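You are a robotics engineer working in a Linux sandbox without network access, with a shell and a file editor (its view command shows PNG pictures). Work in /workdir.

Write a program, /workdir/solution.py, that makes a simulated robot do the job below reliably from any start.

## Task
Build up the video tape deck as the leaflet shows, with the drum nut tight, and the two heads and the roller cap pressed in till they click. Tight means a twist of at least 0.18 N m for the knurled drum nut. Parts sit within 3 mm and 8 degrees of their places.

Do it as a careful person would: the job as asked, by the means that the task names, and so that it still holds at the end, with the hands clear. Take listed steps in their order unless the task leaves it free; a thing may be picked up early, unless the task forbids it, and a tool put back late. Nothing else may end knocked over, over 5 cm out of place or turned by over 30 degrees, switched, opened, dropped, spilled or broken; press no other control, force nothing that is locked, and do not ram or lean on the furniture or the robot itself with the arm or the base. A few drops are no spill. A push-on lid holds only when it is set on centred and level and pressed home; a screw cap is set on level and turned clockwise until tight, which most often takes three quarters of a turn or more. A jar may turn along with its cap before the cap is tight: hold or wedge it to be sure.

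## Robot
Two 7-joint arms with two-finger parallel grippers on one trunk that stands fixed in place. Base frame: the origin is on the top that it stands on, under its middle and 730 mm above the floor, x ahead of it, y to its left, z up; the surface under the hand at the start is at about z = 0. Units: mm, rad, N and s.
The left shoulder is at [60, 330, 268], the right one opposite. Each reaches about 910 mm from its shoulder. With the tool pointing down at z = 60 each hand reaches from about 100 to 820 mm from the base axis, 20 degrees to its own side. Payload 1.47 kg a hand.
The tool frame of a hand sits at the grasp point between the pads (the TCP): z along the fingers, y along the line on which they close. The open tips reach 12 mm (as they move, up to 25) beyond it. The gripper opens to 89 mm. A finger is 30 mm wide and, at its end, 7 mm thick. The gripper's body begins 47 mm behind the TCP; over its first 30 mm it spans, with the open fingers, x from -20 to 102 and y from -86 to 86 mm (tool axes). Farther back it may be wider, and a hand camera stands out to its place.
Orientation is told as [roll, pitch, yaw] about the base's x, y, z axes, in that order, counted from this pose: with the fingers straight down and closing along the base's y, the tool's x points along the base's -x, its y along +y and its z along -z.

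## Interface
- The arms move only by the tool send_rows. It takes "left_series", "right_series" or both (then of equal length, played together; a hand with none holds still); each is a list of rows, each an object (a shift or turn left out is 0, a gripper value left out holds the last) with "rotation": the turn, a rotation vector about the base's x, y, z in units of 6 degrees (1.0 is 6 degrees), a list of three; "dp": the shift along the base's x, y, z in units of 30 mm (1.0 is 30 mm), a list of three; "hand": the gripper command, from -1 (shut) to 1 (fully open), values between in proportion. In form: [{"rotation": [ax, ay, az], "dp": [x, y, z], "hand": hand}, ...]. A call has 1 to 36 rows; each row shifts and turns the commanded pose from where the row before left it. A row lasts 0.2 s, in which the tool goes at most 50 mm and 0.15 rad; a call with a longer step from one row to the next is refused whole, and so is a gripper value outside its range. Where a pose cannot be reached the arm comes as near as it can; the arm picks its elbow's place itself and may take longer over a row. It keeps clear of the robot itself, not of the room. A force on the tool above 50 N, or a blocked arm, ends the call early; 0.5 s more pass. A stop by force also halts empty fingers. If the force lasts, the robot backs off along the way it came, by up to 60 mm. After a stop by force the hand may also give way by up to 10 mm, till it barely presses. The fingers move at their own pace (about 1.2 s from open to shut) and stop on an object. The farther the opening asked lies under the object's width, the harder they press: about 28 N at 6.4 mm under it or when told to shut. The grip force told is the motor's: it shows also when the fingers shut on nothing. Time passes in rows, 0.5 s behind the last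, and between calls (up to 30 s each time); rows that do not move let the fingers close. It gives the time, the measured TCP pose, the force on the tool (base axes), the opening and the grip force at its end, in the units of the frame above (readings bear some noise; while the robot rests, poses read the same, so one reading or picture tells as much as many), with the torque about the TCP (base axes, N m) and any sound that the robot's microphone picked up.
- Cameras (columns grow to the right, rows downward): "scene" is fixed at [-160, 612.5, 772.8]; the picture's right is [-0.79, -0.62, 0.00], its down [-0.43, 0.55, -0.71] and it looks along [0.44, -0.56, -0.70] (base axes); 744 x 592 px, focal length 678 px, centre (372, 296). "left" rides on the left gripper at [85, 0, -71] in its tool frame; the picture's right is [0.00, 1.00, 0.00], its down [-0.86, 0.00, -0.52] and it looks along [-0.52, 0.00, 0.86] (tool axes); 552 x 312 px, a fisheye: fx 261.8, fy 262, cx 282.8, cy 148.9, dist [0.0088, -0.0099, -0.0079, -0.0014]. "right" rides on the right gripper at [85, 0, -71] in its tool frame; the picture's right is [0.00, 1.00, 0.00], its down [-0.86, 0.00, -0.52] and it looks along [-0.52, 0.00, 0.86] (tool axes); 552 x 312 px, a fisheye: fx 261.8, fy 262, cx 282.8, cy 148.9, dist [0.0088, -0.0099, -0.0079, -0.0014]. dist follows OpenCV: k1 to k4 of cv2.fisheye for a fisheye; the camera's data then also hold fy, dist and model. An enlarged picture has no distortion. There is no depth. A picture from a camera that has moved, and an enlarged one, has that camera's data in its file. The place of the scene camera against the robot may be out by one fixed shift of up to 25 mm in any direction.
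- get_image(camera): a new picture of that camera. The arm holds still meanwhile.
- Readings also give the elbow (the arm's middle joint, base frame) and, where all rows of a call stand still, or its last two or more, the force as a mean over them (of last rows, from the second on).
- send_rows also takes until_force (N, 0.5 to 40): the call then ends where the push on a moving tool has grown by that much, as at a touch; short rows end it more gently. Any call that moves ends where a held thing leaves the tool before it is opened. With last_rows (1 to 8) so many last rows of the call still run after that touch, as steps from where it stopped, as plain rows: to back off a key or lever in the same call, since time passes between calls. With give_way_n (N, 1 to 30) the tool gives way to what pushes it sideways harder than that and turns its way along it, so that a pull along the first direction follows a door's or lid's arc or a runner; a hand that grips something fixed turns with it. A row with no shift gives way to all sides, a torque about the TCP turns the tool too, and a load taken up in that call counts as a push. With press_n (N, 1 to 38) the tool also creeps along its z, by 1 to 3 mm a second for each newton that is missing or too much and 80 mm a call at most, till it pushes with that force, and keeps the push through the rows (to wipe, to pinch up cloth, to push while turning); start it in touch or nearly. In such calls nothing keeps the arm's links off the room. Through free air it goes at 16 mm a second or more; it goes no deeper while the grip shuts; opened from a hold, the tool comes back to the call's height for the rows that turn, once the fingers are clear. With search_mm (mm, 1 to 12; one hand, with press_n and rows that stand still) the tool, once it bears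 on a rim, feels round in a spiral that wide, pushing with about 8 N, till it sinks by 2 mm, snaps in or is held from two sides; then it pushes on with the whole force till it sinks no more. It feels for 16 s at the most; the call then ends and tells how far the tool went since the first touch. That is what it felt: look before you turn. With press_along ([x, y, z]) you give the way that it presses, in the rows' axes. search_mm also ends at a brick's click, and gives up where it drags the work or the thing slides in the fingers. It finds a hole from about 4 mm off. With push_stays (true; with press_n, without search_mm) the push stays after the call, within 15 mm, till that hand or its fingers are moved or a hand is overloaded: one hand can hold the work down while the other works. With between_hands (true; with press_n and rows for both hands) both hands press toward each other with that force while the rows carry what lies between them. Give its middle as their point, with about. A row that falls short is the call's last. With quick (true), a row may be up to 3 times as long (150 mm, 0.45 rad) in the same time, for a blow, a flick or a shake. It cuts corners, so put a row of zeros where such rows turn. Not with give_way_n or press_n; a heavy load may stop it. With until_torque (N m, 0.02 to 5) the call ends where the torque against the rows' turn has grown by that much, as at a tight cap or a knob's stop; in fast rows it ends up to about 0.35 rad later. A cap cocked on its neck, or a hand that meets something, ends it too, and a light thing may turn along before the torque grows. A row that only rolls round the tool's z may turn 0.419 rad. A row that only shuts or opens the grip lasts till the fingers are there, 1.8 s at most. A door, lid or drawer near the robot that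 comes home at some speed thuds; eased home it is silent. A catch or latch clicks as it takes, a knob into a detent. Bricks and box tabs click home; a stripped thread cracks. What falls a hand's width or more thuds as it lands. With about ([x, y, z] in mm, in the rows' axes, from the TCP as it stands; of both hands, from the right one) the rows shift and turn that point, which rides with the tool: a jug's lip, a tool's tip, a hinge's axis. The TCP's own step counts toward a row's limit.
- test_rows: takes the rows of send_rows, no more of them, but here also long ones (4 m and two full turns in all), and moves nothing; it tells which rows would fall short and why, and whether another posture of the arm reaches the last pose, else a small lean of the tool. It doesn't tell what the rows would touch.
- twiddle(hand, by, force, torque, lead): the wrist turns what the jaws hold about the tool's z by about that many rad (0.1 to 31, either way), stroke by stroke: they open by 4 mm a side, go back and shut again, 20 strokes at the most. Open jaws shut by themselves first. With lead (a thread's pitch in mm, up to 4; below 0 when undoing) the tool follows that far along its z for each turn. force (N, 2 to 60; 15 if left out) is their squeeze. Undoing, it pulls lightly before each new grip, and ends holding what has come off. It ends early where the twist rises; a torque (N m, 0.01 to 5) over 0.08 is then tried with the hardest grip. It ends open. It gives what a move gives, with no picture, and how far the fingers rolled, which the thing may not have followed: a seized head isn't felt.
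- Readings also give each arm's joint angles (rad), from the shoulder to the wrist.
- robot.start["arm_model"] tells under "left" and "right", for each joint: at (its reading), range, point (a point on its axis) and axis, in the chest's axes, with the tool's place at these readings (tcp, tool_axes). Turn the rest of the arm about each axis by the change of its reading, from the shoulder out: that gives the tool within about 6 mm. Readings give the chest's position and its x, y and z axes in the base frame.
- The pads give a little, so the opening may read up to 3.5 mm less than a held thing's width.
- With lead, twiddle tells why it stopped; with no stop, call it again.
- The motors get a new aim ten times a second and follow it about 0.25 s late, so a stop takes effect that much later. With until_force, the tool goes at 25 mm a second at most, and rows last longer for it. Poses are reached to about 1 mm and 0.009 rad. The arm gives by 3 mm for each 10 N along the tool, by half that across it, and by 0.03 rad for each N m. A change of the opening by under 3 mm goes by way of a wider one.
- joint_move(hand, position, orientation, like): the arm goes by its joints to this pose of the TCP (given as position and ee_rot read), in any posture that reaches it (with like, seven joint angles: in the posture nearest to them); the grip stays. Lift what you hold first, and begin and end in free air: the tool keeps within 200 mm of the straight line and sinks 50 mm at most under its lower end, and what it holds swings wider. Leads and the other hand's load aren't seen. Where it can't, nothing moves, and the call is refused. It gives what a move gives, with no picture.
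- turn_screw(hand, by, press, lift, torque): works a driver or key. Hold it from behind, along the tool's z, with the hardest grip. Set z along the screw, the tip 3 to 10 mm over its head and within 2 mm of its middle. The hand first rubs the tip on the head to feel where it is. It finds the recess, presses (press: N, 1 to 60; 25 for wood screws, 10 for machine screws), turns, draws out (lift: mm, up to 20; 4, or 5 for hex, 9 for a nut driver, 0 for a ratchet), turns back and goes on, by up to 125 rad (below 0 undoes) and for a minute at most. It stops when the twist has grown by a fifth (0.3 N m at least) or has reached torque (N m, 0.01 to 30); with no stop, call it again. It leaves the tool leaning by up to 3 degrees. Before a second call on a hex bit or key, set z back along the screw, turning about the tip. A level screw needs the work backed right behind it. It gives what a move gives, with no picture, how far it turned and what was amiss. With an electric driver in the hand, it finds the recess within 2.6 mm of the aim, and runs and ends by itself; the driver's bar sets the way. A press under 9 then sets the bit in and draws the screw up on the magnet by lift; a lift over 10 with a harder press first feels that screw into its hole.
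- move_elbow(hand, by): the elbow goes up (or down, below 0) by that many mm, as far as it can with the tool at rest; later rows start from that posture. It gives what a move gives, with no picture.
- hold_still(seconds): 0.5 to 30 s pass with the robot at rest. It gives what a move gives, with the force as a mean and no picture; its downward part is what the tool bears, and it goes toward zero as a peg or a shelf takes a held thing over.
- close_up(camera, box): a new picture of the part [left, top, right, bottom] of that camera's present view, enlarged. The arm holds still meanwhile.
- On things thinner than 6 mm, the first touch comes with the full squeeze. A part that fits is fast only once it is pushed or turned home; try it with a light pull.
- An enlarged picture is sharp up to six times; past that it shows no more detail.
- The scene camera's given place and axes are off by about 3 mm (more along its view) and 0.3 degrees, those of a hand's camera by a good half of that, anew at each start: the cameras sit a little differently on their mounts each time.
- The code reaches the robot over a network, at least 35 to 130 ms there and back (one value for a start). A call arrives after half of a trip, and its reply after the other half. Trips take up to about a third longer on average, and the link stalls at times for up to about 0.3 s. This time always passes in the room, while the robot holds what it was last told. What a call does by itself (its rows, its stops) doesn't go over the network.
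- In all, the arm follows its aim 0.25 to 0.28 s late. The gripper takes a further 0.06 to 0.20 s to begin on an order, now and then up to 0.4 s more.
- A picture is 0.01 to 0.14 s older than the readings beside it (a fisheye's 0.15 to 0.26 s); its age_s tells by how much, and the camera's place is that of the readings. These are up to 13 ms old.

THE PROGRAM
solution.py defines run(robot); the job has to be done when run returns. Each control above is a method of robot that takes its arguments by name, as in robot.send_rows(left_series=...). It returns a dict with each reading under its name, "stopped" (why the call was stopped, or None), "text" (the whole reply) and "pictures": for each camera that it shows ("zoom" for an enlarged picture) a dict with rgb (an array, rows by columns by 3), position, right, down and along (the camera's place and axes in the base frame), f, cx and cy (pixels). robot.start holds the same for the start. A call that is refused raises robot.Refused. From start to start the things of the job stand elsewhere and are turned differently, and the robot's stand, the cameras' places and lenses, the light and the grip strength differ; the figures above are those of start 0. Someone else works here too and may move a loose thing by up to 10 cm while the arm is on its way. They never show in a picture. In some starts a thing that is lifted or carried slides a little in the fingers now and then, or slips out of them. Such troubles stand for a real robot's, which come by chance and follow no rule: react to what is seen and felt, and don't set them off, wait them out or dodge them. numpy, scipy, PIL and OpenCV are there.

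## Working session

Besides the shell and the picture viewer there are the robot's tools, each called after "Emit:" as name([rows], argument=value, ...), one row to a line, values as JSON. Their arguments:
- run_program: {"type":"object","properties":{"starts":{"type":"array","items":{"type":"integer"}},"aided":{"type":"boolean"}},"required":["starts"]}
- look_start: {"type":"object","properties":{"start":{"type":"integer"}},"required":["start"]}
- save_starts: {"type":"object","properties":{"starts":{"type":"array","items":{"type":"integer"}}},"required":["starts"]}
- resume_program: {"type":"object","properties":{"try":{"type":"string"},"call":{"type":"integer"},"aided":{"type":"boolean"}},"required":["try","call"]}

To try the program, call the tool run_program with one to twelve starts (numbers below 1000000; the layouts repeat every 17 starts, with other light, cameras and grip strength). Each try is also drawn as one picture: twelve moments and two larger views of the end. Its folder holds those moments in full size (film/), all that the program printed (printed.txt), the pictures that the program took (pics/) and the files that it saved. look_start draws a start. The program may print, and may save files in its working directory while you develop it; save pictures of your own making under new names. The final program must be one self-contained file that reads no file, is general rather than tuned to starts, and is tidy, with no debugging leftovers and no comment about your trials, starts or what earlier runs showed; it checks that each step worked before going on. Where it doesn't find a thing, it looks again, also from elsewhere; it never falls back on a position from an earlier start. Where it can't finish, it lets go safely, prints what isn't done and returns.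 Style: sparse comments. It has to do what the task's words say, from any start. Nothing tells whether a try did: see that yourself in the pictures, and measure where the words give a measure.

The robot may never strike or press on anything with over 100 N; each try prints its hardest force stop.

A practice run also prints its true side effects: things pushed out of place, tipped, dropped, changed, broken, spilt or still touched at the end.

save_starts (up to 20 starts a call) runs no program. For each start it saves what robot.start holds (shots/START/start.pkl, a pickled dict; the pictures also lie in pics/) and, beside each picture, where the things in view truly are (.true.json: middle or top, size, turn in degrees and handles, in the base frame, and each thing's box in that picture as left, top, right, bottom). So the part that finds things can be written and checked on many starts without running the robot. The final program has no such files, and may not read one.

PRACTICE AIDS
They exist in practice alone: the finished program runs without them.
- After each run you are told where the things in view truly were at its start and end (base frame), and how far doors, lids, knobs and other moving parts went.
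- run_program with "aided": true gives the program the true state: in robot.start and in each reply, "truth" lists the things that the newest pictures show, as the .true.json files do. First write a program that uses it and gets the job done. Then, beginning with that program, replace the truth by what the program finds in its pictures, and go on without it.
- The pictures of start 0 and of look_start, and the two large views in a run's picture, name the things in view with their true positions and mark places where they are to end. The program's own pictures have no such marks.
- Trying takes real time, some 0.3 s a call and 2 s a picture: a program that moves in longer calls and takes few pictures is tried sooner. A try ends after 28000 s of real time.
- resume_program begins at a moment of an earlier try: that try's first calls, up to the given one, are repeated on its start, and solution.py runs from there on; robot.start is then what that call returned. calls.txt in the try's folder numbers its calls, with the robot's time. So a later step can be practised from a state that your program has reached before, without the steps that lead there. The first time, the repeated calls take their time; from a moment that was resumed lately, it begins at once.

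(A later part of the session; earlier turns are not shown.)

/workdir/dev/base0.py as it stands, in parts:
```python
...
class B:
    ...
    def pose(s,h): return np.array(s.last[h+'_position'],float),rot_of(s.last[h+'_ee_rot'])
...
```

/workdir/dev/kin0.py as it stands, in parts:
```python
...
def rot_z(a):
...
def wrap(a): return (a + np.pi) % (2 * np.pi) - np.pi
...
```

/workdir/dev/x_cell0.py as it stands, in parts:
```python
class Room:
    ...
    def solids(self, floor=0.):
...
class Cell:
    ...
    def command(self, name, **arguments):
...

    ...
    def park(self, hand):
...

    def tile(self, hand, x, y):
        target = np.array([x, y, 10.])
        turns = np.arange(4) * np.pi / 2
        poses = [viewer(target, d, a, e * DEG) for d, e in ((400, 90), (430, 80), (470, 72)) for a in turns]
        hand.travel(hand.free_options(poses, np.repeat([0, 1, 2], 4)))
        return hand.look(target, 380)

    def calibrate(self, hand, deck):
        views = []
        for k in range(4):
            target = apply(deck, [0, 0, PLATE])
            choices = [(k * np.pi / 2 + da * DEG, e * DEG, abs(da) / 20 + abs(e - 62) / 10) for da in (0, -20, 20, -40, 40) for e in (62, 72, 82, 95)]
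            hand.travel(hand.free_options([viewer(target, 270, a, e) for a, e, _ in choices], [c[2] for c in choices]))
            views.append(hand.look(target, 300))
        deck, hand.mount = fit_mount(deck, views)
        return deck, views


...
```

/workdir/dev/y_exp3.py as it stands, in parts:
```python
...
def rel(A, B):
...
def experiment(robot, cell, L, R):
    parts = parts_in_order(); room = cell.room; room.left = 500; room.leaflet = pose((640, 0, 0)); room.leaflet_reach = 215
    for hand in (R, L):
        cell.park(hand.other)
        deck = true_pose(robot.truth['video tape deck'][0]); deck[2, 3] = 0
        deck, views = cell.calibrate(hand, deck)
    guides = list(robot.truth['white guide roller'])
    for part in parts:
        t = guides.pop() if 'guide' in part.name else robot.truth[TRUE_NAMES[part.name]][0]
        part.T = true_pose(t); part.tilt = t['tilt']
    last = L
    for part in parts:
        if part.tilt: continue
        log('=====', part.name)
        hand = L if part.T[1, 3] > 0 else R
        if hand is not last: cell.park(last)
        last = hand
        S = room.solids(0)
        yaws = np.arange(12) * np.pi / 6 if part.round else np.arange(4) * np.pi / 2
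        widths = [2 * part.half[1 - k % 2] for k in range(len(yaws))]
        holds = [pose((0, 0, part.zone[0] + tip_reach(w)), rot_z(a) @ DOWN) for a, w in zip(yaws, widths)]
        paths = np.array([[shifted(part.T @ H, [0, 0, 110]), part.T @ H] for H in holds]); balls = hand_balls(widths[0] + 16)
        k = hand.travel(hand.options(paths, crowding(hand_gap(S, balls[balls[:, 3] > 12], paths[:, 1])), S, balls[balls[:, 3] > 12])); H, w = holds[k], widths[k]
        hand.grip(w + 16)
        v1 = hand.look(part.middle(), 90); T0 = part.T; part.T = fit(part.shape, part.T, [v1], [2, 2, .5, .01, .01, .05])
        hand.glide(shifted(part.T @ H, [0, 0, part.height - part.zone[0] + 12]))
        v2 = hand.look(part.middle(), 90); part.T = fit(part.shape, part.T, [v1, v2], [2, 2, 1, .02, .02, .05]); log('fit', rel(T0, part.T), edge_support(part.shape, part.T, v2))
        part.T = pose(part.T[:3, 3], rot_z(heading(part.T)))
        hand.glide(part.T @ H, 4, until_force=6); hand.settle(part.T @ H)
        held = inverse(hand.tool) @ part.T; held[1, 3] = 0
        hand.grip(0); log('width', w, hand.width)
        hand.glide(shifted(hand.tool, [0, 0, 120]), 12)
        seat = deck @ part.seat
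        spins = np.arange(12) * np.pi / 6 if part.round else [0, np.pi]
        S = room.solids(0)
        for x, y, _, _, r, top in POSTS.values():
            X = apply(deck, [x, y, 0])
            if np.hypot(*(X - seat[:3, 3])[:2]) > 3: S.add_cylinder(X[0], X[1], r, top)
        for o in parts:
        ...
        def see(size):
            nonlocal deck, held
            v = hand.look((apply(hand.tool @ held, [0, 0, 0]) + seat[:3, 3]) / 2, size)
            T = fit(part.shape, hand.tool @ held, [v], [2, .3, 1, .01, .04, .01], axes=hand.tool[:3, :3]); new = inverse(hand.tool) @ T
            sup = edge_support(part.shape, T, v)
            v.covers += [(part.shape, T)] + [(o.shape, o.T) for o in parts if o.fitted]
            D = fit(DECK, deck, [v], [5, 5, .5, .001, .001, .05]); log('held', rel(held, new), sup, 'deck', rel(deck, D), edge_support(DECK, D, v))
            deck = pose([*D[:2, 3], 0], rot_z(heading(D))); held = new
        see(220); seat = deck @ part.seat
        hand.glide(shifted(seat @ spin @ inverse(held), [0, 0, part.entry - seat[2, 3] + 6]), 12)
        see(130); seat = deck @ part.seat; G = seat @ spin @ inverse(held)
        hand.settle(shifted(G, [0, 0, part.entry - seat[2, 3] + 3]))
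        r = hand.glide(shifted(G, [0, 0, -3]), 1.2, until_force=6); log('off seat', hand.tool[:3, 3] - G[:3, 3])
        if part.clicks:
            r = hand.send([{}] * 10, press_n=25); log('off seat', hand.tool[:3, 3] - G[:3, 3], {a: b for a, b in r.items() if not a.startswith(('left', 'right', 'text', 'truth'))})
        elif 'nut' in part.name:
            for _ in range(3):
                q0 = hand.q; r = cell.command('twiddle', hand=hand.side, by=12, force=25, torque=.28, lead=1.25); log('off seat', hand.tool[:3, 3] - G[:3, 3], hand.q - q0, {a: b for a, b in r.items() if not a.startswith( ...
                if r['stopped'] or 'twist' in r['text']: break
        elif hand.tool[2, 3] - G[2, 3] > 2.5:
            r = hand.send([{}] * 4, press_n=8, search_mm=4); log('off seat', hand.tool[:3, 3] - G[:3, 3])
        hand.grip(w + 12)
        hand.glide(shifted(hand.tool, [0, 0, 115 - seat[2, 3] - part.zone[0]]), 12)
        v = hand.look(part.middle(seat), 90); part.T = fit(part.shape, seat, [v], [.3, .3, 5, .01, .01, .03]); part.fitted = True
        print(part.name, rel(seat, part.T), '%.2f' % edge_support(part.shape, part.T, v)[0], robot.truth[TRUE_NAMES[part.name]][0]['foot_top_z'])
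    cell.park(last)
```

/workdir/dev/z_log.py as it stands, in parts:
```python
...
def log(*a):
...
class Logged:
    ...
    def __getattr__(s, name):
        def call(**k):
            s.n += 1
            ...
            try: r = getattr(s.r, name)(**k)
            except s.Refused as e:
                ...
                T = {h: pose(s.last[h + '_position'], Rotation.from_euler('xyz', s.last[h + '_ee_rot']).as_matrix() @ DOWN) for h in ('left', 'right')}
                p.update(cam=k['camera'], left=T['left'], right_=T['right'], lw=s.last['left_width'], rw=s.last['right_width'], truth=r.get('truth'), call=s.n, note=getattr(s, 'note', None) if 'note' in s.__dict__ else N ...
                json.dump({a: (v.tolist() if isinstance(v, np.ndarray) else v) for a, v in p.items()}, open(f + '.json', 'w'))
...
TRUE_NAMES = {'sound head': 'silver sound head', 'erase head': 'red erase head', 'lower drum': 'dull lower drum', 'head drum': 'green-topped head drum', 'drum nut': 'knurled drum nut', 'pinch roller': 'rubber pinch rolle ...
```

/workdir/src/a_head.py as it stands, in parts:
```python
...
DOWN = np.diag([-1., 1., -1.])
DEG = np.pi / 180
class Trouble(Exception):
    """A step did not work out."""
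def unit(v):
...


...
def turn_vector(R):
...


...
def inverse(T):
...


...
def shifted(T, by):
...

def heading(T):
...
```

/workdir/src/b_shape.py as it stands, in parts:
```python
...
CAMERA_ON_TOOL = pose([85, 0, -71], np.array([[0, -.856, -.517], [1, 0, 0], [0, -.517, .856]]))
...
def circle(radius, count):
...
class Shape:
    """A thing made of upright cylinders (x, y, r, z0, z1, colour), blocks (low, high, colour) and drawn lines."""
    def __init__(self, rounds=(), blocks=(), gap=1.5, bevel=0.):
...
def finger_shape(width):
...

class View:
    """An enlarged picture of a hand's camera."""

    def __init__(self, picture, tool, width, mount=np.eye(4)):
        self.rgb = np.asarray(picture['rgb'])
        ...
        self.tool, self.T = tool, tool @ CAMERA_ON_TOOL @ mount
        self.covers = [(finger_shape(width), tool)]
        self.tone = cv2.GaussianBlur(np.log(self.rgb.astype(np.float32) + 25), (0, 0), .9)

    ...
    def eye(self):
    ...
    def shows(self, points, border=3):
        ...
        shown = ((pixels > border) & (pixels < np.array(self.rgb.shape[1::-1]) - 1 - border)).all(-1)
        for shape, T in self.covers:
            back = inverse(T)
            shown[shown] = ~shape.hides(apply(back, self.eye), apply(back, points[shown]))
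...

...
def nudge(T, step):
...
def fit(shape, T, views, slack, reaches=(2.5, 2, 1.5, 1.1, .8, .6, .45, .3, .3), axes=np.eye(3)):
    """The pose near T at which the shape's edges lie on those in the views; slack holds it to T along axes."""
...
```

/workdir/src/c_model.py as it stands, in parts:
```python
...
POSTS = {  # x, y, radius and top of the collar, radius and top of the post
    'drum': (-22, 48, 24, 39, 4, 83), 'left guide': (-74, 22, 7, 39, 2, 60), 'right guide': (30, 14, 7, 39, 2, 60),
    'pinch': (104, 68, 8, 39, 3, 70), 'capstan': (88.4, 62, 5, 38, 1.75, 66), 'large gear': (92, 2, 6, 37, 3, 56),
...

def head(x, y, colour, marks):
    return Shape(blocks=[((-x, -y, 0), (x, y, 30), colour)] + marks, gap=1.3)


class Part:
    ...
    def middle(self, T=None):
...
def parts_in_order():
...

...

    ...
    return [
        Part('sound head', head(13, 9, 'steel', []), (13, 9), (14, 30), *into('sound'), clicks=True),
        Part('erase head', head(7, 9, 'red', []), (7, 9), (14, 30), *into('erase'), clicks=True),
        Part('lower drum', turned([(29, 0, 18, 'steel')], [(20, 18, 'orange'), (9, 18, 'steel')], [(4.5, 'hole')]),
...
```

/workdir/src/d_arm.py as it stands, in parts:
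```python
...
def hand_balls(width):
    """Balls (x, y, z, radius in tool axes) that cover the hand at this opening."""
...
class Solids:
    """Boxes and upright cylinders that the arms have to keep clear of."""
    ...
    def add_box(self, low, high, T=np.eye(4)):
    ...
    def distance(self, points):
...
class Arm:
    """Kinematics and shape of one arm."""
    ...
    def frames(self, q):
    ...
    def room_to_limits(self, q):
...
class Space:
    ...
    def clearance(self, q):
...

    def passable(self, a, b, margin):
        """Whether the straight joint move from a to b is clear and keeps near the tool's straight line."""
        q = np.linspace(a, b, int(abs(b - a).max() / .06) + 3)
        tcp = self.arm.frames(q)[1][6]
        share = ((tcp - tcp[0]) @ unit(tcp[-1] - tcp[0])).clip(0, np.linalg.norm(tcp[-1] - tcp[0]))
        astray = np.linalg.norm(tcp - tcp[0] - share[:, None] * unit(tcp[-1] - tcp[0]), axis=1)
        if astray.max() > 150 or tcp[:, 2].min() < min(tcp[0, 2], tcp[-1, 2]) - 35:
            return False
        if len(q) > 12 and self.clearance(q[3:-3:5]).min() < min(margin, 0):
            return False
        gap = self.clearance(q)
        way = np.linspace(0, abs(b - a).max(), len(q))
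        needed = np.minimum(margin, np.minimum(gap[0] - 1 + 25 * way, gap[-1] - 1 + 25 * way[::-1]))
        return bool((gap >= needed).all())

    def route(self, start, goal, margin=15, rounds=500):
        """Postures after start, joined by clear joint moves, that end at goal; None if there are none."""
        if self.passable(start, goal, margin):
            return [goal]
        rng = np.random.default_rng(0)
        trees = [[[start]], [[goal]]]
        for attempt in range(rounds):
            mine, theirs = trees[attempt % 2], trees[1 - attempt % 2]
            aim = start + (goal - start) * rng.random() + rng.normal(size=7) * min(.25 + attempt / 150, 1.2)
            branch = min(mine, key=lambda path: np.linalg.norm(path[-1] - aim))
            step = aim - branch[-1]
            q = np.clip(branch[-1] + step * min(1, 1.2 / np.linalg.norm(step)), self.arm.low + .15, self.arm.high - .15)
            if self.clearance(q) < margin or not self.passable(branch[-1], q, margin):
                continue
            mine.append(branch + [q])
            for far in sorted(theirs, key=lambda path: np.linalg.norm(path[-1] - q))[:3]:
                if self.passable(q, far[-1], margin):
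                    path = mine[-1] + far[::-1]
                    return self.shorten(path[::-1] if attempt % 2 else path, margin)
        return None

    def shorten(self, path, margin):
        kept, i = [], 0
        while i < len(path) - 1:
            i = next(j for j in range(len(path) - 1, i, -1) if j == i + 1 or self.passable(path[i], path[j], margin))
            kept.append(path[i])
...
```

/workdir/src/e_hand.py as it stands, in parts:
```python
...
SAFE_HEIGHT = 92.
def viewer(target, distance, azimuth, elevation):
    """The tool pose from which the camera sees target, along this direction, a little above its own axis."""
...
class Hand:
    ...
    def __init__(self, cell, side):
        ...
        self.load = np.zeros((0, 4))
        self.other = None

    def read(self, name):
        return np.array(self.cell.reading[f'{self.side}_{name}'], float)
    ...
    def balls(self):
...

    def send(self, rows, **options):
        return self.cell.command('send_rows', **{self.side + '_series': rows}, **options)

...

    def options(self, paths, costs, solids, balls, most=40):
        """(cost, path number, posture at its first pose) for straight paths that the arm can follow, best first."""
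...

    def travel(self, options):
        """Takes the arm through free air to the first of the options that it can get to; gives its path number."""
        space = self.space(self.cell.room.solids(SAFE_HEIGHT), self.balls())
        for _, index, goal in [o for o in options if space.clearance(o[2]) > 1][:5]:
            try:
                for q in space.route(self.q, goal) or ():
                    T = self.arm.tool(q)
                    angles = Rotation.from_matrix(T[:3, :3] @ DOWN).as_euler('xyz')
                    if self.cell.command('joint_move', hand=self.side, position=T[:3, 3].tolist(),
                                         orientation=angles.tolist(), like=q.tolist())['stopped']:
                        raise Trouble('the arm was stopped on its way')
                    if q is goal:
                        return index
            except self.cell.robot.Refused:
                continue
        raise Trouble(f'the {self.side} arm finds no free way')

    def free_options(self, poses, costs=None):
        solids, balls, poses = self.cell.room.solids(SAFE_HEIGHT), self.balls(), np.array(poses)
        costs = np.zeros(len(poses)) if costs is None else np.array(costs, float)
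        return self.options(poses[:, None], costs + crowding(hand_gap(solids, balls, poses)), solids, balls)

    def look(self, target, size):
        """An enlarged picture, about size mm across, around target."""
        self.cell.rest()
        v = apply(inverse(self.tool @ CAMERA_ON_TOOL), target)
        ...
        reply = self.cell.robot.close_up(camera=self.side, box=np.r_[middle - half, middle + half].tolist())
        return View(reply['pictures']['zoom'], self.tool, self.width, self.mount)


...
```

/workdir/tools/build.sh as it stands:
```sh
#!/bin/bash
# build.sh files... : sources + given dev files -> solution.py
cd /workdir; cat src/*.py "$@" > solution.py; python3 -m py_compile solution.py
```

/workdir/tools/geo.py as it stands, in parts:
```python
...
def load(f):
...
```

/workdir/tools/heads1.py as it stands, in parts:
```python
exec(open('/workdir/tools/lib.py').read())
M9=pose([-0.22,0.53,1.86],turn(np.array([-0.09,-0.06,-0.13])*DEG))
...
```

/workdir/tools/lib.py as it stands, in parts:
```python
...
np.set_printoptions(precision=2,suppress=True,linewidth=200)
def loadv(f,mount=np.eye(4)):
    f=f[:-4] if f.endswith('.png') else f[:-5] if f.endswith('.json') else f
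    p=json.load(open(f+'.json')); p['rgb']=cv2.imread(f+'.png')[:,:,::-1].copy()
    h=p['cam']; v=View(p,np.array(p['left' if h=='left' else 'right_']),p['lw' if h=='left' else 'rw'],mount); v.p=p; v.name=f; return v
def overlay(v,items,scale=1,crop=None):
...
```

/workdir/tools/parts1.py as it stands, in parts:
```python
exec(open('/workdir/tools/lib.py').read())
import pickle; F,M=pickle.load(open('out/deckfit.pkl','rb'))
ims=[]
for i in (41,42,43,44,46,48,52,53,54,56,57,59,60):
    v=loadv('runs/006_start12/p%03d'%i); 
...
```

View /workdir/out/m.png

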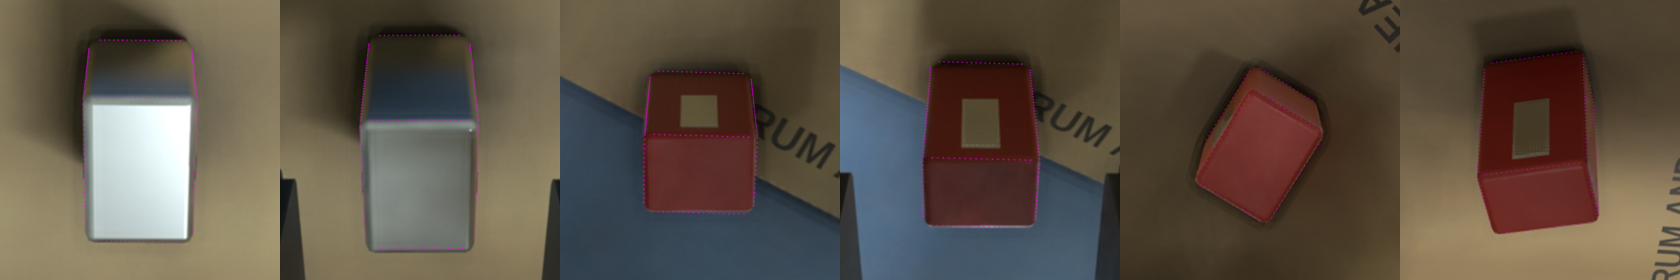

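```bash
cd /workdir; python3 - <<'E'
s=open('src/d_arm.py').read()
a=s.index("    def passable(")
s=s[:a]+'''    def passable(self, a, b, margin):
        """Whether the straight joint move from a to b is clear."""
        q = np.linspace(a, b, int(abs(b - a).max() / .05) + 3)
        if len(q) > 12 and self.clearance(q[3:-3:5]).min() < min(margin, 0):
            return False
        gap = self.clearance(q)
        way = np.linspace(0, abs(b - a).max(), len(q))
        needed = np.minimum(margin, np.minimum(gap[0] - 2 + 20 * way, gap[-1] - 2 + 20 * way[::-1]))
        return bool((gap >= needed).all())

    def route(self, start, goal, rounds, seed=0, margin=15):
        """Postures after start, joined by clear joint moves, that end at goal; none if no way is found."""
        if self.passable(start, goal, margin):
            return self.legs(start, goal)
        rng = np.random.default_rng(seed)
        trees = [[[start]], [[goal]]]
        for attempt in range(rounds):
            mine, theirs = trees[attempt % 2], trees[1 - attempt % 2]
            aim = start + (goal - start) * rng.random() + rng.normal(size=7) * min(.2 + attempt / 200, 1.2)
            branch = min(mine, key=lambda path: np.linalg.norm(path[-1] - aim))
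            step = aim - branch[-1]
            q = np.clip(branch[-1] + step * min(1, 1.2 / np.linalg.norm(step)), self.arm.low + .2, self.arm.high - .2)
            if self.clearance(q) < margin or not self.passable(branch[-1], q, margin):
                continue
            mine.append(branch + [q])
            for far in sorted(theirs, key=lambda path: np.linalg.norm(path[-1] - q))[:3]:
                if self.passable(q, far[-1], margin):
                    path = mine[-1] + far[::-1]
                    return self.shorten(path[::-1] if attempt % 2 else path, margin)
        return []

    def shorten(self, path, margin):
        kept, i = [], 0
        while i < len(path) - 1:
            j = next(j for j in range(len(path) - 1, i, -1) if j == i + 1 or self.passable(path[i], path[j], margin))
            kept += self.legs(path[i], path[j])
            i = j
        return kept

    def legs(self, a, b):
        """The joint move from a to b, cut into pieces on which the tool keeps near a straight line."""
        tcp = self.arm.frames(np.linspace(a, b, 17))[1][6]
        share = ((tcp - tcp[0]) @ unit(tcp[-1] - tcp[0])).clip(0, np.linalg.norm(tcp[-1] - tcp[0]))
        astray = np.linalg.norm(tcp - tcp[0] - share[:, None] * unit(tcp[-1] - tcp[0]), axis=1)
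        if astray.max() < 130 and tcp[:, 2].min() > min(tcp[0, 2], tcp[-1, 2]) - 30:
            return [b]
        return self.legs(a, (a + b) / 2) + self.legs((a + b) / 2, b)


'''
open('src/d_arm.py','w').write(s)
s=open('src/e_hand.py').read()
s=s.replace("        self.other = None\n","        self.other = None\n        self.aim = self.tool\n")
a=s.index("    def send("); b=s.index("    def options(")
s=s[:a]+'''    def send(self, rows, goal=None, **options):
        """Sends rows that lead to goal. The arm stops a little off its aim each time, so the aim is kept track of."""
        reply = self.cell.command('send_rows', **{self.side + '_series': rows}, **options)
        goal, tool = self.aim if goal is None else goal, self.tool
        miss = tool[:3, 3] - goal[:3, 3]
        if reply['stopped'] or 'press_n' in options:
            way = unit(goal[:3, 3] - self.aim[:3, 3]) if reply['stopped'] else tool[:3, 2]
            goal = shifted(goal, way * (miss @ way))
            miss = tool[:3, 3] - goal[:3, 3]
        turned_off = np.linalg.norm(turn_vector(goal[:3, :3].T @ tool[:3, :3])) > .012
        self.aim = tool if turned_off or np.linalg.norm(miss) > 2.5 else shifted(goal, miss / 6)
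        return reply

    def grip(self, width):
        return self.send([{'hand': float(np.clip(width / 44.5 - 1, -1, 1))}, {}])

    def glide(self, goal, step=20., sweep=.08, **options):
        """Moves the tool straight to goal, step mm and sweep rad to a row, and tells why it stopped short, if it did."""
        while True:
            shift, twist = goal[:3, 3] - self.aim[:3, 3], turn_vector(goal[:3, :3] @ self.aim[:3, :3].T)
            count = int(max(np.linalg.norm(shift) / step, np.linalg.norm(twist) / sweep)) + 1
            row = {'dp': (shift / count / 30).tolist(), 'rotation': (twist / count / (6 * DEG)).tolist()}
            share, before = min(36 / count, 1), self.tool
            stopped = self.send([row] * min(count, 36), nudge(self.aim, np.r_[shift, twist] * share), **options)['stopped']
            if stopped or count <= 36 or np.allclose(before, self.tool, atol=.3):
                return stopped

    def settle(self, goal, within=.5):
        """Brings the tool to goal, trying until it has come to rest close to it."""
        for attempt in range(10):
            if self.glide(goal, 8):
                raise Trouble('the hand was stopped on its way')
            miss = self.tool[:3, 3] - goal[:3, 3]
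            if np.linalg.norm(miss * [1, 1, .4]) < within + .04 * attempt:
                return
        if np.linalg.norm(miss) > 2.5:
            raise Trouble('the hand does not get to its place')

'''+s[b:]
a=s.index("    def travel("); b=s.index("    def free_options(")
s=s[:a]+'''    def travel(self, options):
        """Takes the arm through free air to the best of the options that it can get to; gives its path number."""
        space = self.space(self.cell.room.solids(SAFE_HEIGHT), self.balls())
        options = [o for o in options if space.clearance(o[2]) > 1]
        near = [(o, 0) for o in options[:12] if o[0] < options[0][0] + 1]
        for seed, ((_, index, goal), rounds) in enumerate(near + [(o, 400) for o in options[:3] + options[3::6]]):
            path = space.route(self.q, goal, rounds, seed)
            if path and all(self.swing(q) for q in path):
                return index
        raise Trouble(f'the {self.side} arm finds no free way')

    def swing(self, q):
        T = self.arm.tool(q)
        try:
            reply = self.cell.command('joint_move', hand=self.side, position=T[:3, 3].tolist(), like=q.tolist(),
                                      orientation=Rotation.from_matrix(T[:3, :3] @ DOWN).as_euler('xyz').tolist())
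        except self.cell.robot.Refused:
            return False
        self.aim = pose(self.tool[:3, 3], T[:3, :3])
        if reply['stopped']:
            self.aim = self.tool
            raise Trouble('the arm was stopped on its way')
        return abs(self.q - q).max() < .3

'''+s[b:]
open('src/e_hand.py','w').write(s)
s=open('src/c_model.py').read()
s=s.replace("def head(x, y, colour, marks):\n    return Shape(blocks=[((-x, -y, 0), (x, y, 30), colour)] + marks, gap=1.3)","def head(x, y, colour, bevel):\n    return Shape(blocks=[((-x, -y, 0), (x, y, 30), colour)], gap=1.3, bevel=bevel)")
s=s.replace("head(13, 9, 'steel', [])","head(13, 9, 'steel', 1.8)").replace("head(7, 9, 'red', [])","head(7, 9, 'red', 1.3)").replace("(-22, 48, 24, 39, 4, 83)","(-22, 48, 24, 40, 4, 83)")
open('src/c_model.py','w').write(s)

s=open('dev/y_exp3.py').read()
s=s.replace("        S = room.solids(0)\n        yaws","""        S = room.solids(0); S.add_box((-110, -150, 0), (110, 150, 9), pose((354, -300, 0), rot_z(-88 * DEG)))
        hand.travel(hand.free_options([viewer(part.middle(), d, a, e * DEG) for a in np.arange(12) * .52 for d, e in ((230, 88), (260, 75))], [0, .6] * 12)); v1 = hand.look(part.middle(), 90)
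        yaws""")
s=s.replace("        v1 = hand.look(part.middle(), 90); T0 = part.T; part.T = fit(part.shape, part.T, [v1], [2, 2, .5, .01, .01, .05])","        T0 = part.T; part.T = fit(part.shape, part.T, [v1], [2, 2, .2, .003, .003, .05]); log('fit', rel(T0, part.T))")
s=s.replace("[v1, v2], [2, 2, 1, .02, .02, .05]","[v1, v2], [2, 2, .2, .003, .003, .05]")
s=s.replace("hand.glide(part.T @ H, 4, until_force=6); hand.settle(part.T @ H)\n        held = inverse(hand.tool) @ part.T; held[1, 3] = 0\n        hand.grip(0); log('width', w, hand.width)","hand.glide(part.T @ H, 4, until_force=6)\n        hand.grip(0); log('width', w, hand.width)\n        held = inverse(hand.tool) @ part.T; held[1, 3] = 0")
s=s.replace("[2, .3, 1, .01, .04, .01]","[.15, .1, 2, .003, .02, .003]")
s=s.replace("room.leaflet_reach = 215","room.leaflet_reach = 215; room.right = -508")
a=s.index("        r = hand.glide(shifted(G, [0, 0, -3])"); b=s.index("        hand.grip(w + 12)")
s=s[:a]+'''        log('off seat', hand.tool[:3, 3] - G[:3, 3])
        r = hand.send([{}] * 12, press_n=3); log('off seat', hand.tool[:3, 3] - G[:3, 3])
        if part.clicks:
            for n in (6, 10, 15, 22):
                r = hand.send([{}] * 6, press_n=n); log('off seat', hand.tool[:3, 3] - G[:3, 3], {a: b for a, b in r.items() if not a.startswith(('left', 'right', 'text', 'truth', 'chest', 'time', 'pic'))})
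                if 'click' in r['text']: break
        elif 'nut' in part.name:
            hand.glide(shifted(hand.aim, [0, 0, .5]))
            span = 2.; R0 = hand.aim[:3, :3]
            if hand.arm.room_to_limits(hand.q - np.r_[np.zeros(6), span] * (1 if hand.side == 'left' else -1)) < .1: R0 = rot_z(span) @ R0
            for k in range(30):
                P = np.r_[G[:2, 3], G[2, 3] + max(0, 7 - k * span / 2 / np.pi * 1.25)]
                hand.grip(w + 8); hand.glide(pose(P, R0), sweep=.14); hand.grip(0)
                stop = hand.glide(pose(P, rot_z(-span) @ R0), sweep=.07, until_torque=.12); log('turned', wrap(heading(hand.tool) - heading(pose(R=R0))), robot.truth)  if 0 else None
                if stop:
                    log('stop after', k, wrap(heading(hand.tool) - heading(pose(R=R0))))
                    for tq in (.2, .3):
                        h0 = heading(hand.tool); stop = hand.glide(pose(hand.aim[:3, 3], rot_z(-.5) @ hand.aim[:3, :3]), sweep=.015, until_torque=tq); log('more', tq, heading(hand.tool) - h0)
                    break
        elif hand.tool[2, 3] - G[2, 3] > 2.5:
            r = hand.send([{}] * 4, press_n=8, search_mm=4); log('off seat', hand.tool[:3, 3] - G[:3, 3])
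'''+s[b:]
open('dev/y_exp3.py','w').write(s)
E
tools/build.sh dev/x_cell0.py dev/z_log.py dev/y_exp3.py
cat > tools/lg.sh <<'E'
#!/bin/bash
# lg.sh run [from [to]] : compact log
sed -n "/${2:-.}/,/${3:-@@@}/p" /workdir/runs/$1*/log.txt | grep -v "^  #[0-9]* p[0-9]" | sed 's/the force on the tool changed by as much as was asked.*got/FORCE/; s/send_rows //; s/_series//; s/np.float64//g; s/position=\[[^]]*\]//; s/\([0-9]\.[0-9][0-9]\)[0-9]\{4,\}/\1/g; s/  */ /g; s/, / /g' | cut -c1-${W:-330}
E
chmod +x tools/lg.sh
```

```text
(no output)
```

Emit:
run_program(starts=[9], aided=true)

```text
start 9: the program ran to its end; ended at 629 s after 297 calls; force stops 0; side effects: none; picture: runs/010_start9/film.png
truly, at the start (base frame, mm): video tape deck middle [335.0, -8.0, 42.0], turned -12.0 degrees; large white gear middle [512.0, -245.0, 17.0], turned 84.0 degrees; small blue gear middle [496.0, -321.0, 19.0], turned -145.0 degrees; grey reel table middle [420.0, -182.0, 21.0], turned 102.0 degrees; black reel table middle [431.0, -282.0, 22.0], turned -169.0 degrees; orange clutch wheel middle [214.0, -272.0, 19.0], turned 104.0 degrees; dull lower drum middle [214.0, 234.0, 18.0], turned -149.0 degrees; green-topped head drum middle [557.0, 305.0, 8.0], turned 85.0 degrees; white guide roller middle [267.0, 341.0, 22.0], turned 155.0 degrees; white guide roller middle [416.0, 321.0, 22.0], turned -81.0 degrees; rubber pinch roller middle [338.0, -167.0, 11.0], turned 115.0 degrees; knurled drum nut middle [326.0, 224.0, 16.0], turned -84.0 degrees; red erase head middle [212.0, 387.0, 24.0], turned 25.0 degrees; silver sound head middle [431.0, 234.0, 24.0], turned 87.0 degrees; yellow roller cap middle [237.0, -446.0, 6.0], turned -28.0 degrees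; parts carton middle [343.0, 563.0, 343.0], turned 170.0 degrees
truly, at the end (base frame, mm): video tape deck middle [335.0, -8.0, 42.0], turned -12.0 degrees; large white gear middle [512.0, -245.0, 17.0], turned 84.0 degrees; small blue gear middle [496.0, -321.0, 19.0], turned -145.0 degrees; grey reel table middle [420.0, -182.0, 21.0], turned 102.0 degrees; black reel table middle [431.0, -282.0, 22.0], turned -169.0 degrees; orange clutch wheel middle [214.0, -272.0, 19.0], turned 104.0 degrees; dull lower drum middle [324.0, 44.0, 49.0], turned -73.0 degrees; green-topped head drum middle [615.0, 264.0, 8.0], turned 92.0 degrees; white guide roller middle [267.0, 341.0, 22.0], turned 155.0 degrees; white guide roller middle [416.0, 321.0, 22.0], turned -81.0 degrees; rubber pinch roller middle [451.0, 36.0, 50.0], turned -101.0 degrees; knurled drum nut middle [324.0, 44.0, 81.0], turned -98.0 degrees; red erase head middle [243.0, 76.0, 49.0], turned 168.0 degrees; silver sound head middle [400.0, 54.0, 49.0], turned 168.0 degrees; yellow roller cap middle [237.0, -446.0, 6.0], turned -28.0 degrees; gear board middle [354.0, -300.0, 5.0], turned -88.0 degrees
sound head [0.1  0.05 0.68 0.04 0.84 0.15] 0.84 [34.0, 64.0]
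erase head [-0.   -0.04  1.18  0.04  0.26  0.14] 0.75 [34.0, 64.0]
lower drum [-0.04 -0.11 -0.25  0.19 -0.01 -0.  ] 0.69 [40.0, 58.0]
head drum [-0.37 -0.05  1.58  0.1  -0.14 -0.01] 0.21 [0.0, 16.0]
drum nut [-0.14  0.04  0.04 -0.   -0.08  0.  ] 0.46 [74.0, 88.0]
pinch roller [-0.12 -0.34  0.04  0.37 -0.5  -0.  ] 0.73 [39.0, 61.0]
Traceback (most recent call last):
  File "solution.py", line 889, in run
    try: experiment(robot, cell, L, R)
         ~~~~~~~~~~^^^^^^^^^^^^^^^^^^^
  File "solution.py", line 918, in experiment
    k = hand.travel(hand.options(paths, crowding(hand_gap(S, balls[balls[:, 3] > 12], paths[:, 1])), S, balls[balls[:, 3] > 12])); H, w = holds[k], widths[k]
  File "solution.py", line 726, in travel
    raise Trouble(f'the {self.side} arm finds no free way')
<run_path>.Trouble: the right arm finds no free way
```

```bash
cd /workdir; tools/lg.sh 010 "== sound" "== lower" | grep -v "joint_move" | head -60; tools/lg.sh 010 "== drum nut" "== pinch" | grep "torque\|stop\|more\|seat\|press" | cut -c1-250 | tail -22
```

```text
===== sound head
 #35 65s left=2 -> [430.9 234.0 157.5] F[0.2 0.2 0.3] M[0.01 0.0 0.03] w33.7 g0 
fit [-0.31 -0.28 0.03 0. -0. -0.44]
 #36 66s left=5 -> [430.6 233.3 77.7] F[0.0 -0.2 0.2] M[0.06 0.01 0.01] w33.7 g0 
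fit [-0.38 -0.46 -0.09 -0.03 -0.02 -0.08] ((0.65) 132)
 #39 70s left=8 until_force=6 -> [431.4 233.8 47.7] F[-0.5 0.9 -0.3] M[0.02 -0.02 -0.02] w33.7 g0 
 #40 72s left=2 -> [431.4 233.7 47.8] F[-0.5 0.4 -0.3] M[-0.03 -0.02 -0.01] w17.9 g22 
width 18.0 17.9
 #41 74s left=10 -> [431.4 234.5 168.0] F[0.4 -0.2 0.0] M[-0.03 0.0 0.02] w17.9 g22 
held [ 0.02 0. 0.87 0. -1.59 -0.01] ((0.66) 50) deck [ 0.63 -0.06 0.08 -0.02 -0. 0.01] ((0.56) 560)
 #45 80s left=6 -> [400.1 55.1 88.2] F[-0.1 0.6 -0.5] M[0.01 0.0 0.02] w17.9 g22 
held [-0.01 0.02 -0.06 -0.01 -0.11 -0.01] ((0.73) 49) deck [-0.23 0.01 0.19 0. 0. -0.02] ((0.56) 195)
 #48 82s left=1 -> [399.4 54.7 84.8] F[-0.1 0.0 -0.3] M[-0.03 0.02 -0.01] w17.9 g22 
 #49 83s left=1 -> [399.2 54.6 84.9] F[-0.5 0.4 0.3] M[-0.04 0.02 0.02] w17.9 g22 
 #50 84s left=1 -> [399.2 54.6 84.9] F[0.6 0.7 -0.2] M[0.0 0.01 0.01] w17.9 g22 
 #51 85s left=1 -> [399.3 53.7 83.6] F[-0.9 -0.6 -0.8] M[0.02 0.0 -0.02] w17.9 g22 
off seat [ 0.27 -0.36 11.54]
 #52 88s left=12 press_n=3 -> [399.1 54.2 79.7] F[-0.9 0.3 2.9] M[0.03 0.0 -0.01] w17.9 g22 
off seat [0.07 0.14 7.64]
 #53 90s left=6 press_n=6 -> [399.1 54.3 77.9] F[-1.5 0.6 4.4] M[0.04 0.07 0.0] w17.9 g22 
off seat [0.07 0.24 5.84] {'stopped': None}
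 #54 92s left=6 press_n=10 -> [399.1 54.1 76.4] F[-4.1 2.3 8.3] M[0.03 0.07 0.02] w17.9 g22 
off seat [0.07 0.04 4.34] {'stopped': None}
 #55 93s left=6 press_n=15 -> [399.6 54.0 72.1] F[-6.5 2.6 15.2] M[0.08 0.22 0.0] w17.9 g22 heard: snap
off seat [ 0.57 -0.06 0.04] {'stopped': None 'heard': 'snap'}
 #56 95s left=6 press_n=22 -> [401.2 53.8 68.6] F[-5.2 3.7 19.6] M[0.09 0.17 0.0] w17.9 g22 
off seat [ 2.17 -0.26 -3.46] {'stopped': None}
 #57 97s left=2 -> [401.1 53.8 68.8] F[-0.8 1.5 -0.1] M[0.01 -0.02 0.02] w30.0 g0 
 #58 99s left=6 -> [401.8 53.6 129.1] F[0.2 0.8 -0.9] M[-0.01 0.0 0.0] w30.0 g0 
===== erase head
 #69 114s left=2 -> [211.7 387.1 158.1] F[0.2 0.2 0.2] M[0.03 -0.02 0.01] w30.0 g0 
fit [-0.3 0.06 -0.01 -0. -0.01 -0.29]
 #70 116s left=5 -> [211.3 387.2 75.7] F[-0.6 0.5 -0.7] M[0.02 -0.03 0.04] w30.0 g0 
fit [ 0.26 0. -0.07 -0.04 0.02 0.42] ((0.76) 109)
 #73 119s left=8 until_force=6 -> [213.4 387.1 47.9] F[-0.1 0.2 1.1] M[-0.01 0.04 -0.01] w30.0 g0 
 #74 121s left=2 -> [213.5 386.7 48.0] F[0.9 0.0 -0.8] M[-0.02 0.0 -0.01] w14.0 g22 
width 14.0 14.0
 #75 123s left=11 -> [213.1 387.1 167.7] F[0.5 -0.3 -0.2] M[0.01 0.02 -0.01] w14.0 g22 
held [ 0. 0.01 -1.02 0.85 -0. 0. ] ((0.77) 42) deck [-0.36 -0.07 0.08 -0.01 -0. -0.03] ((0.61) 464)
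 #80 132s left=5 -> [242.3 75.9 90.3] F[-0.2 0.8 0.1] M[0.01 -0.02 -0.02] w14.0 g22 
held [-0.01 0.02 0.06 0.12 -0. -0. ] ((0.77) 42) deck [ 0.39 0.17 -0.26 -0. -0. 0.21] ((0.57) 124)
 #83 135s left=1 -> [242.4 75.8 87.1] F[-0.3 -1.4 0.1] M[0.0 0.01 -0.03] w14.0 g22 
 #84 135s left=1 -> [242.5 76.0 86.9] F[-1.1 0.2 -0.1] M[-0.02 0.02 -0.02] w14.0 g22 
off seat [-0.46 -0.2 12.86]
 #85 138s left=12 press_n=3 -> [243.0 76.0 81.1] F[0.1 0.1 2.5] M[0.02 0.04 -0.03] w14.0 g22 
off seat [ 0.04 -0.2 7.06]
 #86 140s left=6 press_n=6 -> [243.2 75.8 79.4] F[-1.1 0.6 4.9] M[0.03 0.02 -0.01] w14.0 g22 
off seat [ 0.24 -0.4 5.36] {'stopped': None}
 #87 142s left=6 press_n=10 -> [242.9 76.0 76.6] F[-0.5 0.3 6.5] M[0.01 0.03 -0.03] w14.0 g22 
off seat [-0.06 -0.2 2.56] {'stopped': None}
 #88 144s left=6 press_n=15 -> [243.0 76.2 73.8] F[-1.5 0.8 13.4] M[-0.09 0.07 0.01] w14.0 g21 heard: snap
off seat [ 0.04 0. -0.24] {'stopped': None 'heard': 'snap'}
 #89 146s left=6 press_n=22 -> [243.0 76.1 73.7] F[-1.9 2.6 21.6] M[0.02 0.08 0.01] w14.0 g23 
off seat [ 0.04 -0.1 -0.34] {'stopped': None}
 #90 148s left=2 -> [243.0 76.2 73.9] F[-0.4 -0.6 -0.4] M[-0.05 -0.02 0.01] w25.9 g0 
 #91 150s left=6 -> [242.2 76.4 132.8] F[-0.2 0.1 0.4] M[0.01 -0.02 0.02] w25.9 g0 
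===== lower drum
 #186 351s left=29 until_torque=0.12 -> [323.6 43.0 108.3] F[-2.7 0.2 -0.3] M[-0.01 0.01 0.05] w26.0 g22 
 #190 363s left=29 until_torque=0.12 -> [323.4 43.5 108.0] F[-2.4 1.3 1.0] M[-0.06 -0.04 0.07] w25.5 g22 
 #194 377s left=29 until_torque=0.12 -> [323.7 43.5 108.1] F[0.1 -0.6 -2.3] M[0.0 0.01 -0.04] w26.3 g22 
 #198 391s left=29 until_torque=0.12 -> [323.8 43.4 108.8] F[-0.5 0.5 0.3] M[-0.05 -0.02 0.0] w26.9 g22 
 #202 403s left=29 until_torque=0.12 -> [323.9 43.9 108.6] F[0.7 2.2 -0.3] M[0.01 -0.02 0.04] w26.5 g22 
 #206 416s left=29 until_torque=0.12 -> [323.9 43.8 106.8] F[1.1 3.5 1.3] M[0.01 -0.09 0.02] w26.5 g22 
 #210 429s left=29 until_torque=0.12 -> [323.8 43.7 107.6] F[-0.3 1.5 -0.6] M[0.02 0.0 0.06] w25.8 g22 
 #214 442s left=29 until_torque=0.12 -> [324.2 44.1 106.5] F[1.6 3.0 -0.1] M[0.05 -0.04 0.06] w25.5 g22 
 #218 455s left=29 until_torque=0.12 -> [324.1 43.8 106.8] F[0.9 2.6 0.5] M[0.08 -0.06 0.03] w25.5 g22 
 #222 468s left=29 until_torque=0.12 -> [323.7 43.2 105.4] F[-2.5 0.6 -0.2] M[-0.06 -0.03 0.01] w25.8 g22 
 #226 481s left=29 until_torque=0.12 -> [323.9 43.6 105.5] F[-1.0 -0.3 0.2] M[0.0 0.02 0.01] w26.1 g22 
 #230 494s left=29 until_torque=0.12 -> [323.6 43.2 105.9] F[-2.5 -2.5 -0.4] M[-0.01 0.01 0.01] w25.9 g22 
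 #234 507s left=29 until_torque=0.12 -> [324.3 44.4 104.4] F[-0.2 0.2 0.1] M[-0.03 -0.05 0.01] w26.0 g22 
 #238 520s left=29 until_torque=0.12 -> [324.0 43.8 104.1] F[0.1 -0.8 -0.3] M[-0.02 -0.01 -0.01] w25.7 g22 
 #242 534s left=29 until_torque=0.12 -> [323.1 42.9 104.9] F[-3.0 -1.7 1.7] M[-0.01 -0.04 0.0] w25.6 g22 
 #246 547s left=29 until_torque=0.12 -> [323.5 43.5 104.0] F[-0.9 -3.8 -0.2] M[-0.03 0.05 0.02] w26.2 g22 
 #250 557s left=29 until_torque=0.12 -> [324.1 43.6 104.3] F[0.2 0.9 -0.7] M[0.06 0.02 -0.14] w25.6 g22 stopped in row 17 (left hand): the torque grew by the amount asked; the commanded pose is now the measured one
stop after 19 -1.08
 #251 563s left=34 until_torque=0.2 -> [324.1 43.8 104.3] F[0.0 -0.8 0.6] M[0.02 -0.01 0.01] w25.6 g22 stopped in row 12 (left hand): the torque grew by the amount asked; the commanded pose is now the measured one
more 0.2 -0.14
 #252 567s left=34 until_torque=0.3 -> [324.1 43.7 104.3] F[-0.4 0.2 0.1] M[-0.01 0.03 0.01] w26.2 g22 stopped in row 17 (left hand): the torque grew by the amount asked; the commanded pose is now the measured one
more 0.3 -0.21
```

```bash
cd /workdir; python3 - <<'E'
s=open('src/b_shape.py').read()
s=s.replace('''    def __init__(self, picture, tool, width, mount=np.eye(4)):''','''    def __init__(self, picture, tool, width, mount, arms):''')
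s=s.replace('''        self.covers = [(finger_shape(width), tool)]
''','''        self.covers, self.arms = [(finger_shape(width), tool)], arms
''')
s=s.replace('''        for shape, T in self.covers:
''','''        shown[shown] = ~behind_balls(self.eye, points[shown], *self.arms)
        for shape, T in self.covers:
''')
s=s.replace('''class View:''','''def behind_balls(eye, points, centres, radii):
    rays, centres = points - eye, centres - eye
    length = np.linalg.norm(rays, axis=1, keepdims=True)
    along = np.clip(rays @ centres.T / length, 0, length)
    return ((centres ** 2).sum(1) - 2 * along * (rays @ centres.T / length) + along ** 2 < radii ** 2).any(1)


class View:''')
open('src/b_shape.py','w').write(s)
s=open('src/e_hand.py').read()
s=s.replace('''self.tool, self.width, self.mount)
''','''self.tool, self.width, self.mount, self.links(self.q))

    def links(self, q):
        """Centres and radii of the balls that cover this arm, at q, and the other arm with its hand."""
        centres, radii, link = self.arm.balls(q, self.balls())
        theirs, their_radii, _ = self.other.arm.balls(self.other.q, self.other.balls())
        return np.vstack([centres[0][link < 6], theirs[0]]), np.r_[radii[link < 6], their_radii]

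    def view_options(self, target, size, choices, solids):
        """Options for seeing target from these (distance, azimuth, elevation, cost), with the arms out of the way."""
        poses = np.array([viewer(target, *choice[:3]) for choice in choices])
        eyes = (poses @ CAMERA_ON_TOOL)[:, :3, 3]
        rays = target + unit(eyes - target)[:, None] * np.arange(25, 200, 8)[:, None]
        costs = np.array([choice[3] for choice in choices]) + np.maximum(15 - solids.distance(rays).min(1), 0) / 4
        field = np.vstack([target + circle(size * share, count) for share, count in ((.1, 3), (.3, 8), (.5, 12))])
        options = [(cost + 12 * behind_balls(eyes[k], field, *self.links(q)).mean(), k, q)
                   for cost, k, q in self.free_options(poses, costs)]
        return sorted(options, key=lambda option: option[0])
''')
open('src/e_hand.py','w').write(s)
s=open('tools/lib.py').read()
s=s.replace("p['lw' if h=='left' else 'rw'],mount); v.p=p","p['lw' if h=='left' else 'rw'],mount,arms); v.p=p")
s=s.replace("    h=p['cam'];","""    arms=(np.zeros((0,3)),np.zeros(0))
    if 'q' in p:
        B=[ARMS[s].balls(p['q'][s],hand_balls(89)) for s in ARMS]; K=[b[2]<(6 if s==p['cam'] else 7) for b,s in zip(B,ARMS)]
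        arms=(np.vstack([b[0][0][k] for b,k in zip(B,K)]),np.concatenate([b[1][k] for b,k in zip(B,K)]))
    h=p['cam'];""")
s=s.replace("def loadv(","import pickle\nSTART=pickle.load(open(W+'shots/0/start.pkl','rb')); ARMS={s:Arm(s,START) for s in ('left','right')}\ndef loadv(")
open('tools/lib.py','w').write(s)
s=open('dev/z_log.py').read()
s=s.replace("p.update(cam=k['camera'],","p.update(q={h: s.last[h + '_joint angles'] for h in T}, cam=k['camera'],")
open('dev/z_log.py','w').write(s)
s=open('dev/x_cell0.py').read()
a=s.index("    def tile("); b=s.index("    def calibrate")
s=s[:a]+'''    def tile(self, hand, x, y):
        target = np.array([x, y, 10.])
        choices = [(d, a * np.pi / 2, e * DEG, cost) for d, e, cost in ((400, 90, 0), (420, 78, .4), (450, 66, 1.2)) for a in range(4)]
        hand.travel(hand.view_options(target, 380, choices, Solids()))
        return hand.look(target, 380)

'''+s[b:]
open('dev/x_cell0.py','w').write(s)
E
cat > dev/y_data.py <<'E'
def run(robot):
    robot = Logged(robot); cell = Cell(robot); L, R = cell.hands
    try: experiment(robot, cell, L, R)
    except Exception: print(traceback.format_exc()[-600:])
def true_pose(t):
    return pose(np.array(t['centre']) - [0, 0, t['size'][2] / 2], rot_z(t['yaw'] * DEG))
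def experiment(robot, cell, L, R):
    t0 = _time.time(); miss = []
    cell.park(L)
    for hand, s in ((R, -1), (L, 1)):
        robot.note = 'tile'
        for x, y in ((170, 350), (170, 110), (470, 110), (470, 350)):
            try: cell.tile(hand, x, s * y)
            except Trouble: miss.append((x, s * y))
        deck = true_pose(robot.truth['video tape deck'][0]); deck[2, 3] = 0
        robot.note = 'mount'
        try: cell.calibrate(hand, deck)
        except Trouble: miss.append('mount')
        if s < 0:
            robot.note = 'leaflet'
            try:
                X = np.array([620., -20, 110]); hand.travel(hand.view_options(X, 100, [(d, 0, e * DEG, 0) for d in (330, 380) for e in (25, 35, 45)], Solids())); hand.look(X, 600)
            except Trouble: miss.append('leaflet')
        for name in dict.fromkeys(TRUE_NAMES.values()):
            for t in list(robot.truth.get(name, [])):
                X = np.array(t['centre'], float)
                if X[1] * s < 0 or (X[1] == 0 and s < 0): continue
                robot.note = name
                S = Solids(); S.add_box((-135, -100, 0), (135, 100, 45), deck)
                for els in (((230, 88, 0), (260, 76, .6), (300, 66, 1.5)), ((220, 52, 0), (260, 58, .6))):
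                    az = [t['yaw'] * DEG + (np.pi / 2 if 'sound' in name else 0) + k * np.pi for k in range(2)] if name.endswith('head') and els[0][1] < 60 else np.arange(8) * np.pi / 4
                    try: hand.travel(hand.view_options(X, 60, [(d, a, e * DEG, c) for d, e, c in els for a in az], S)); hand.look(X, 110)
                    except Trouble: miss.append(name)
        cell.park(hand)
    print(miss, '%.0f s' % (_time.time() - t0))
E
tools/build.sh dev/x_cell0.py dev/z_log.py dev/y_data.py
```

```text
(no output)
```

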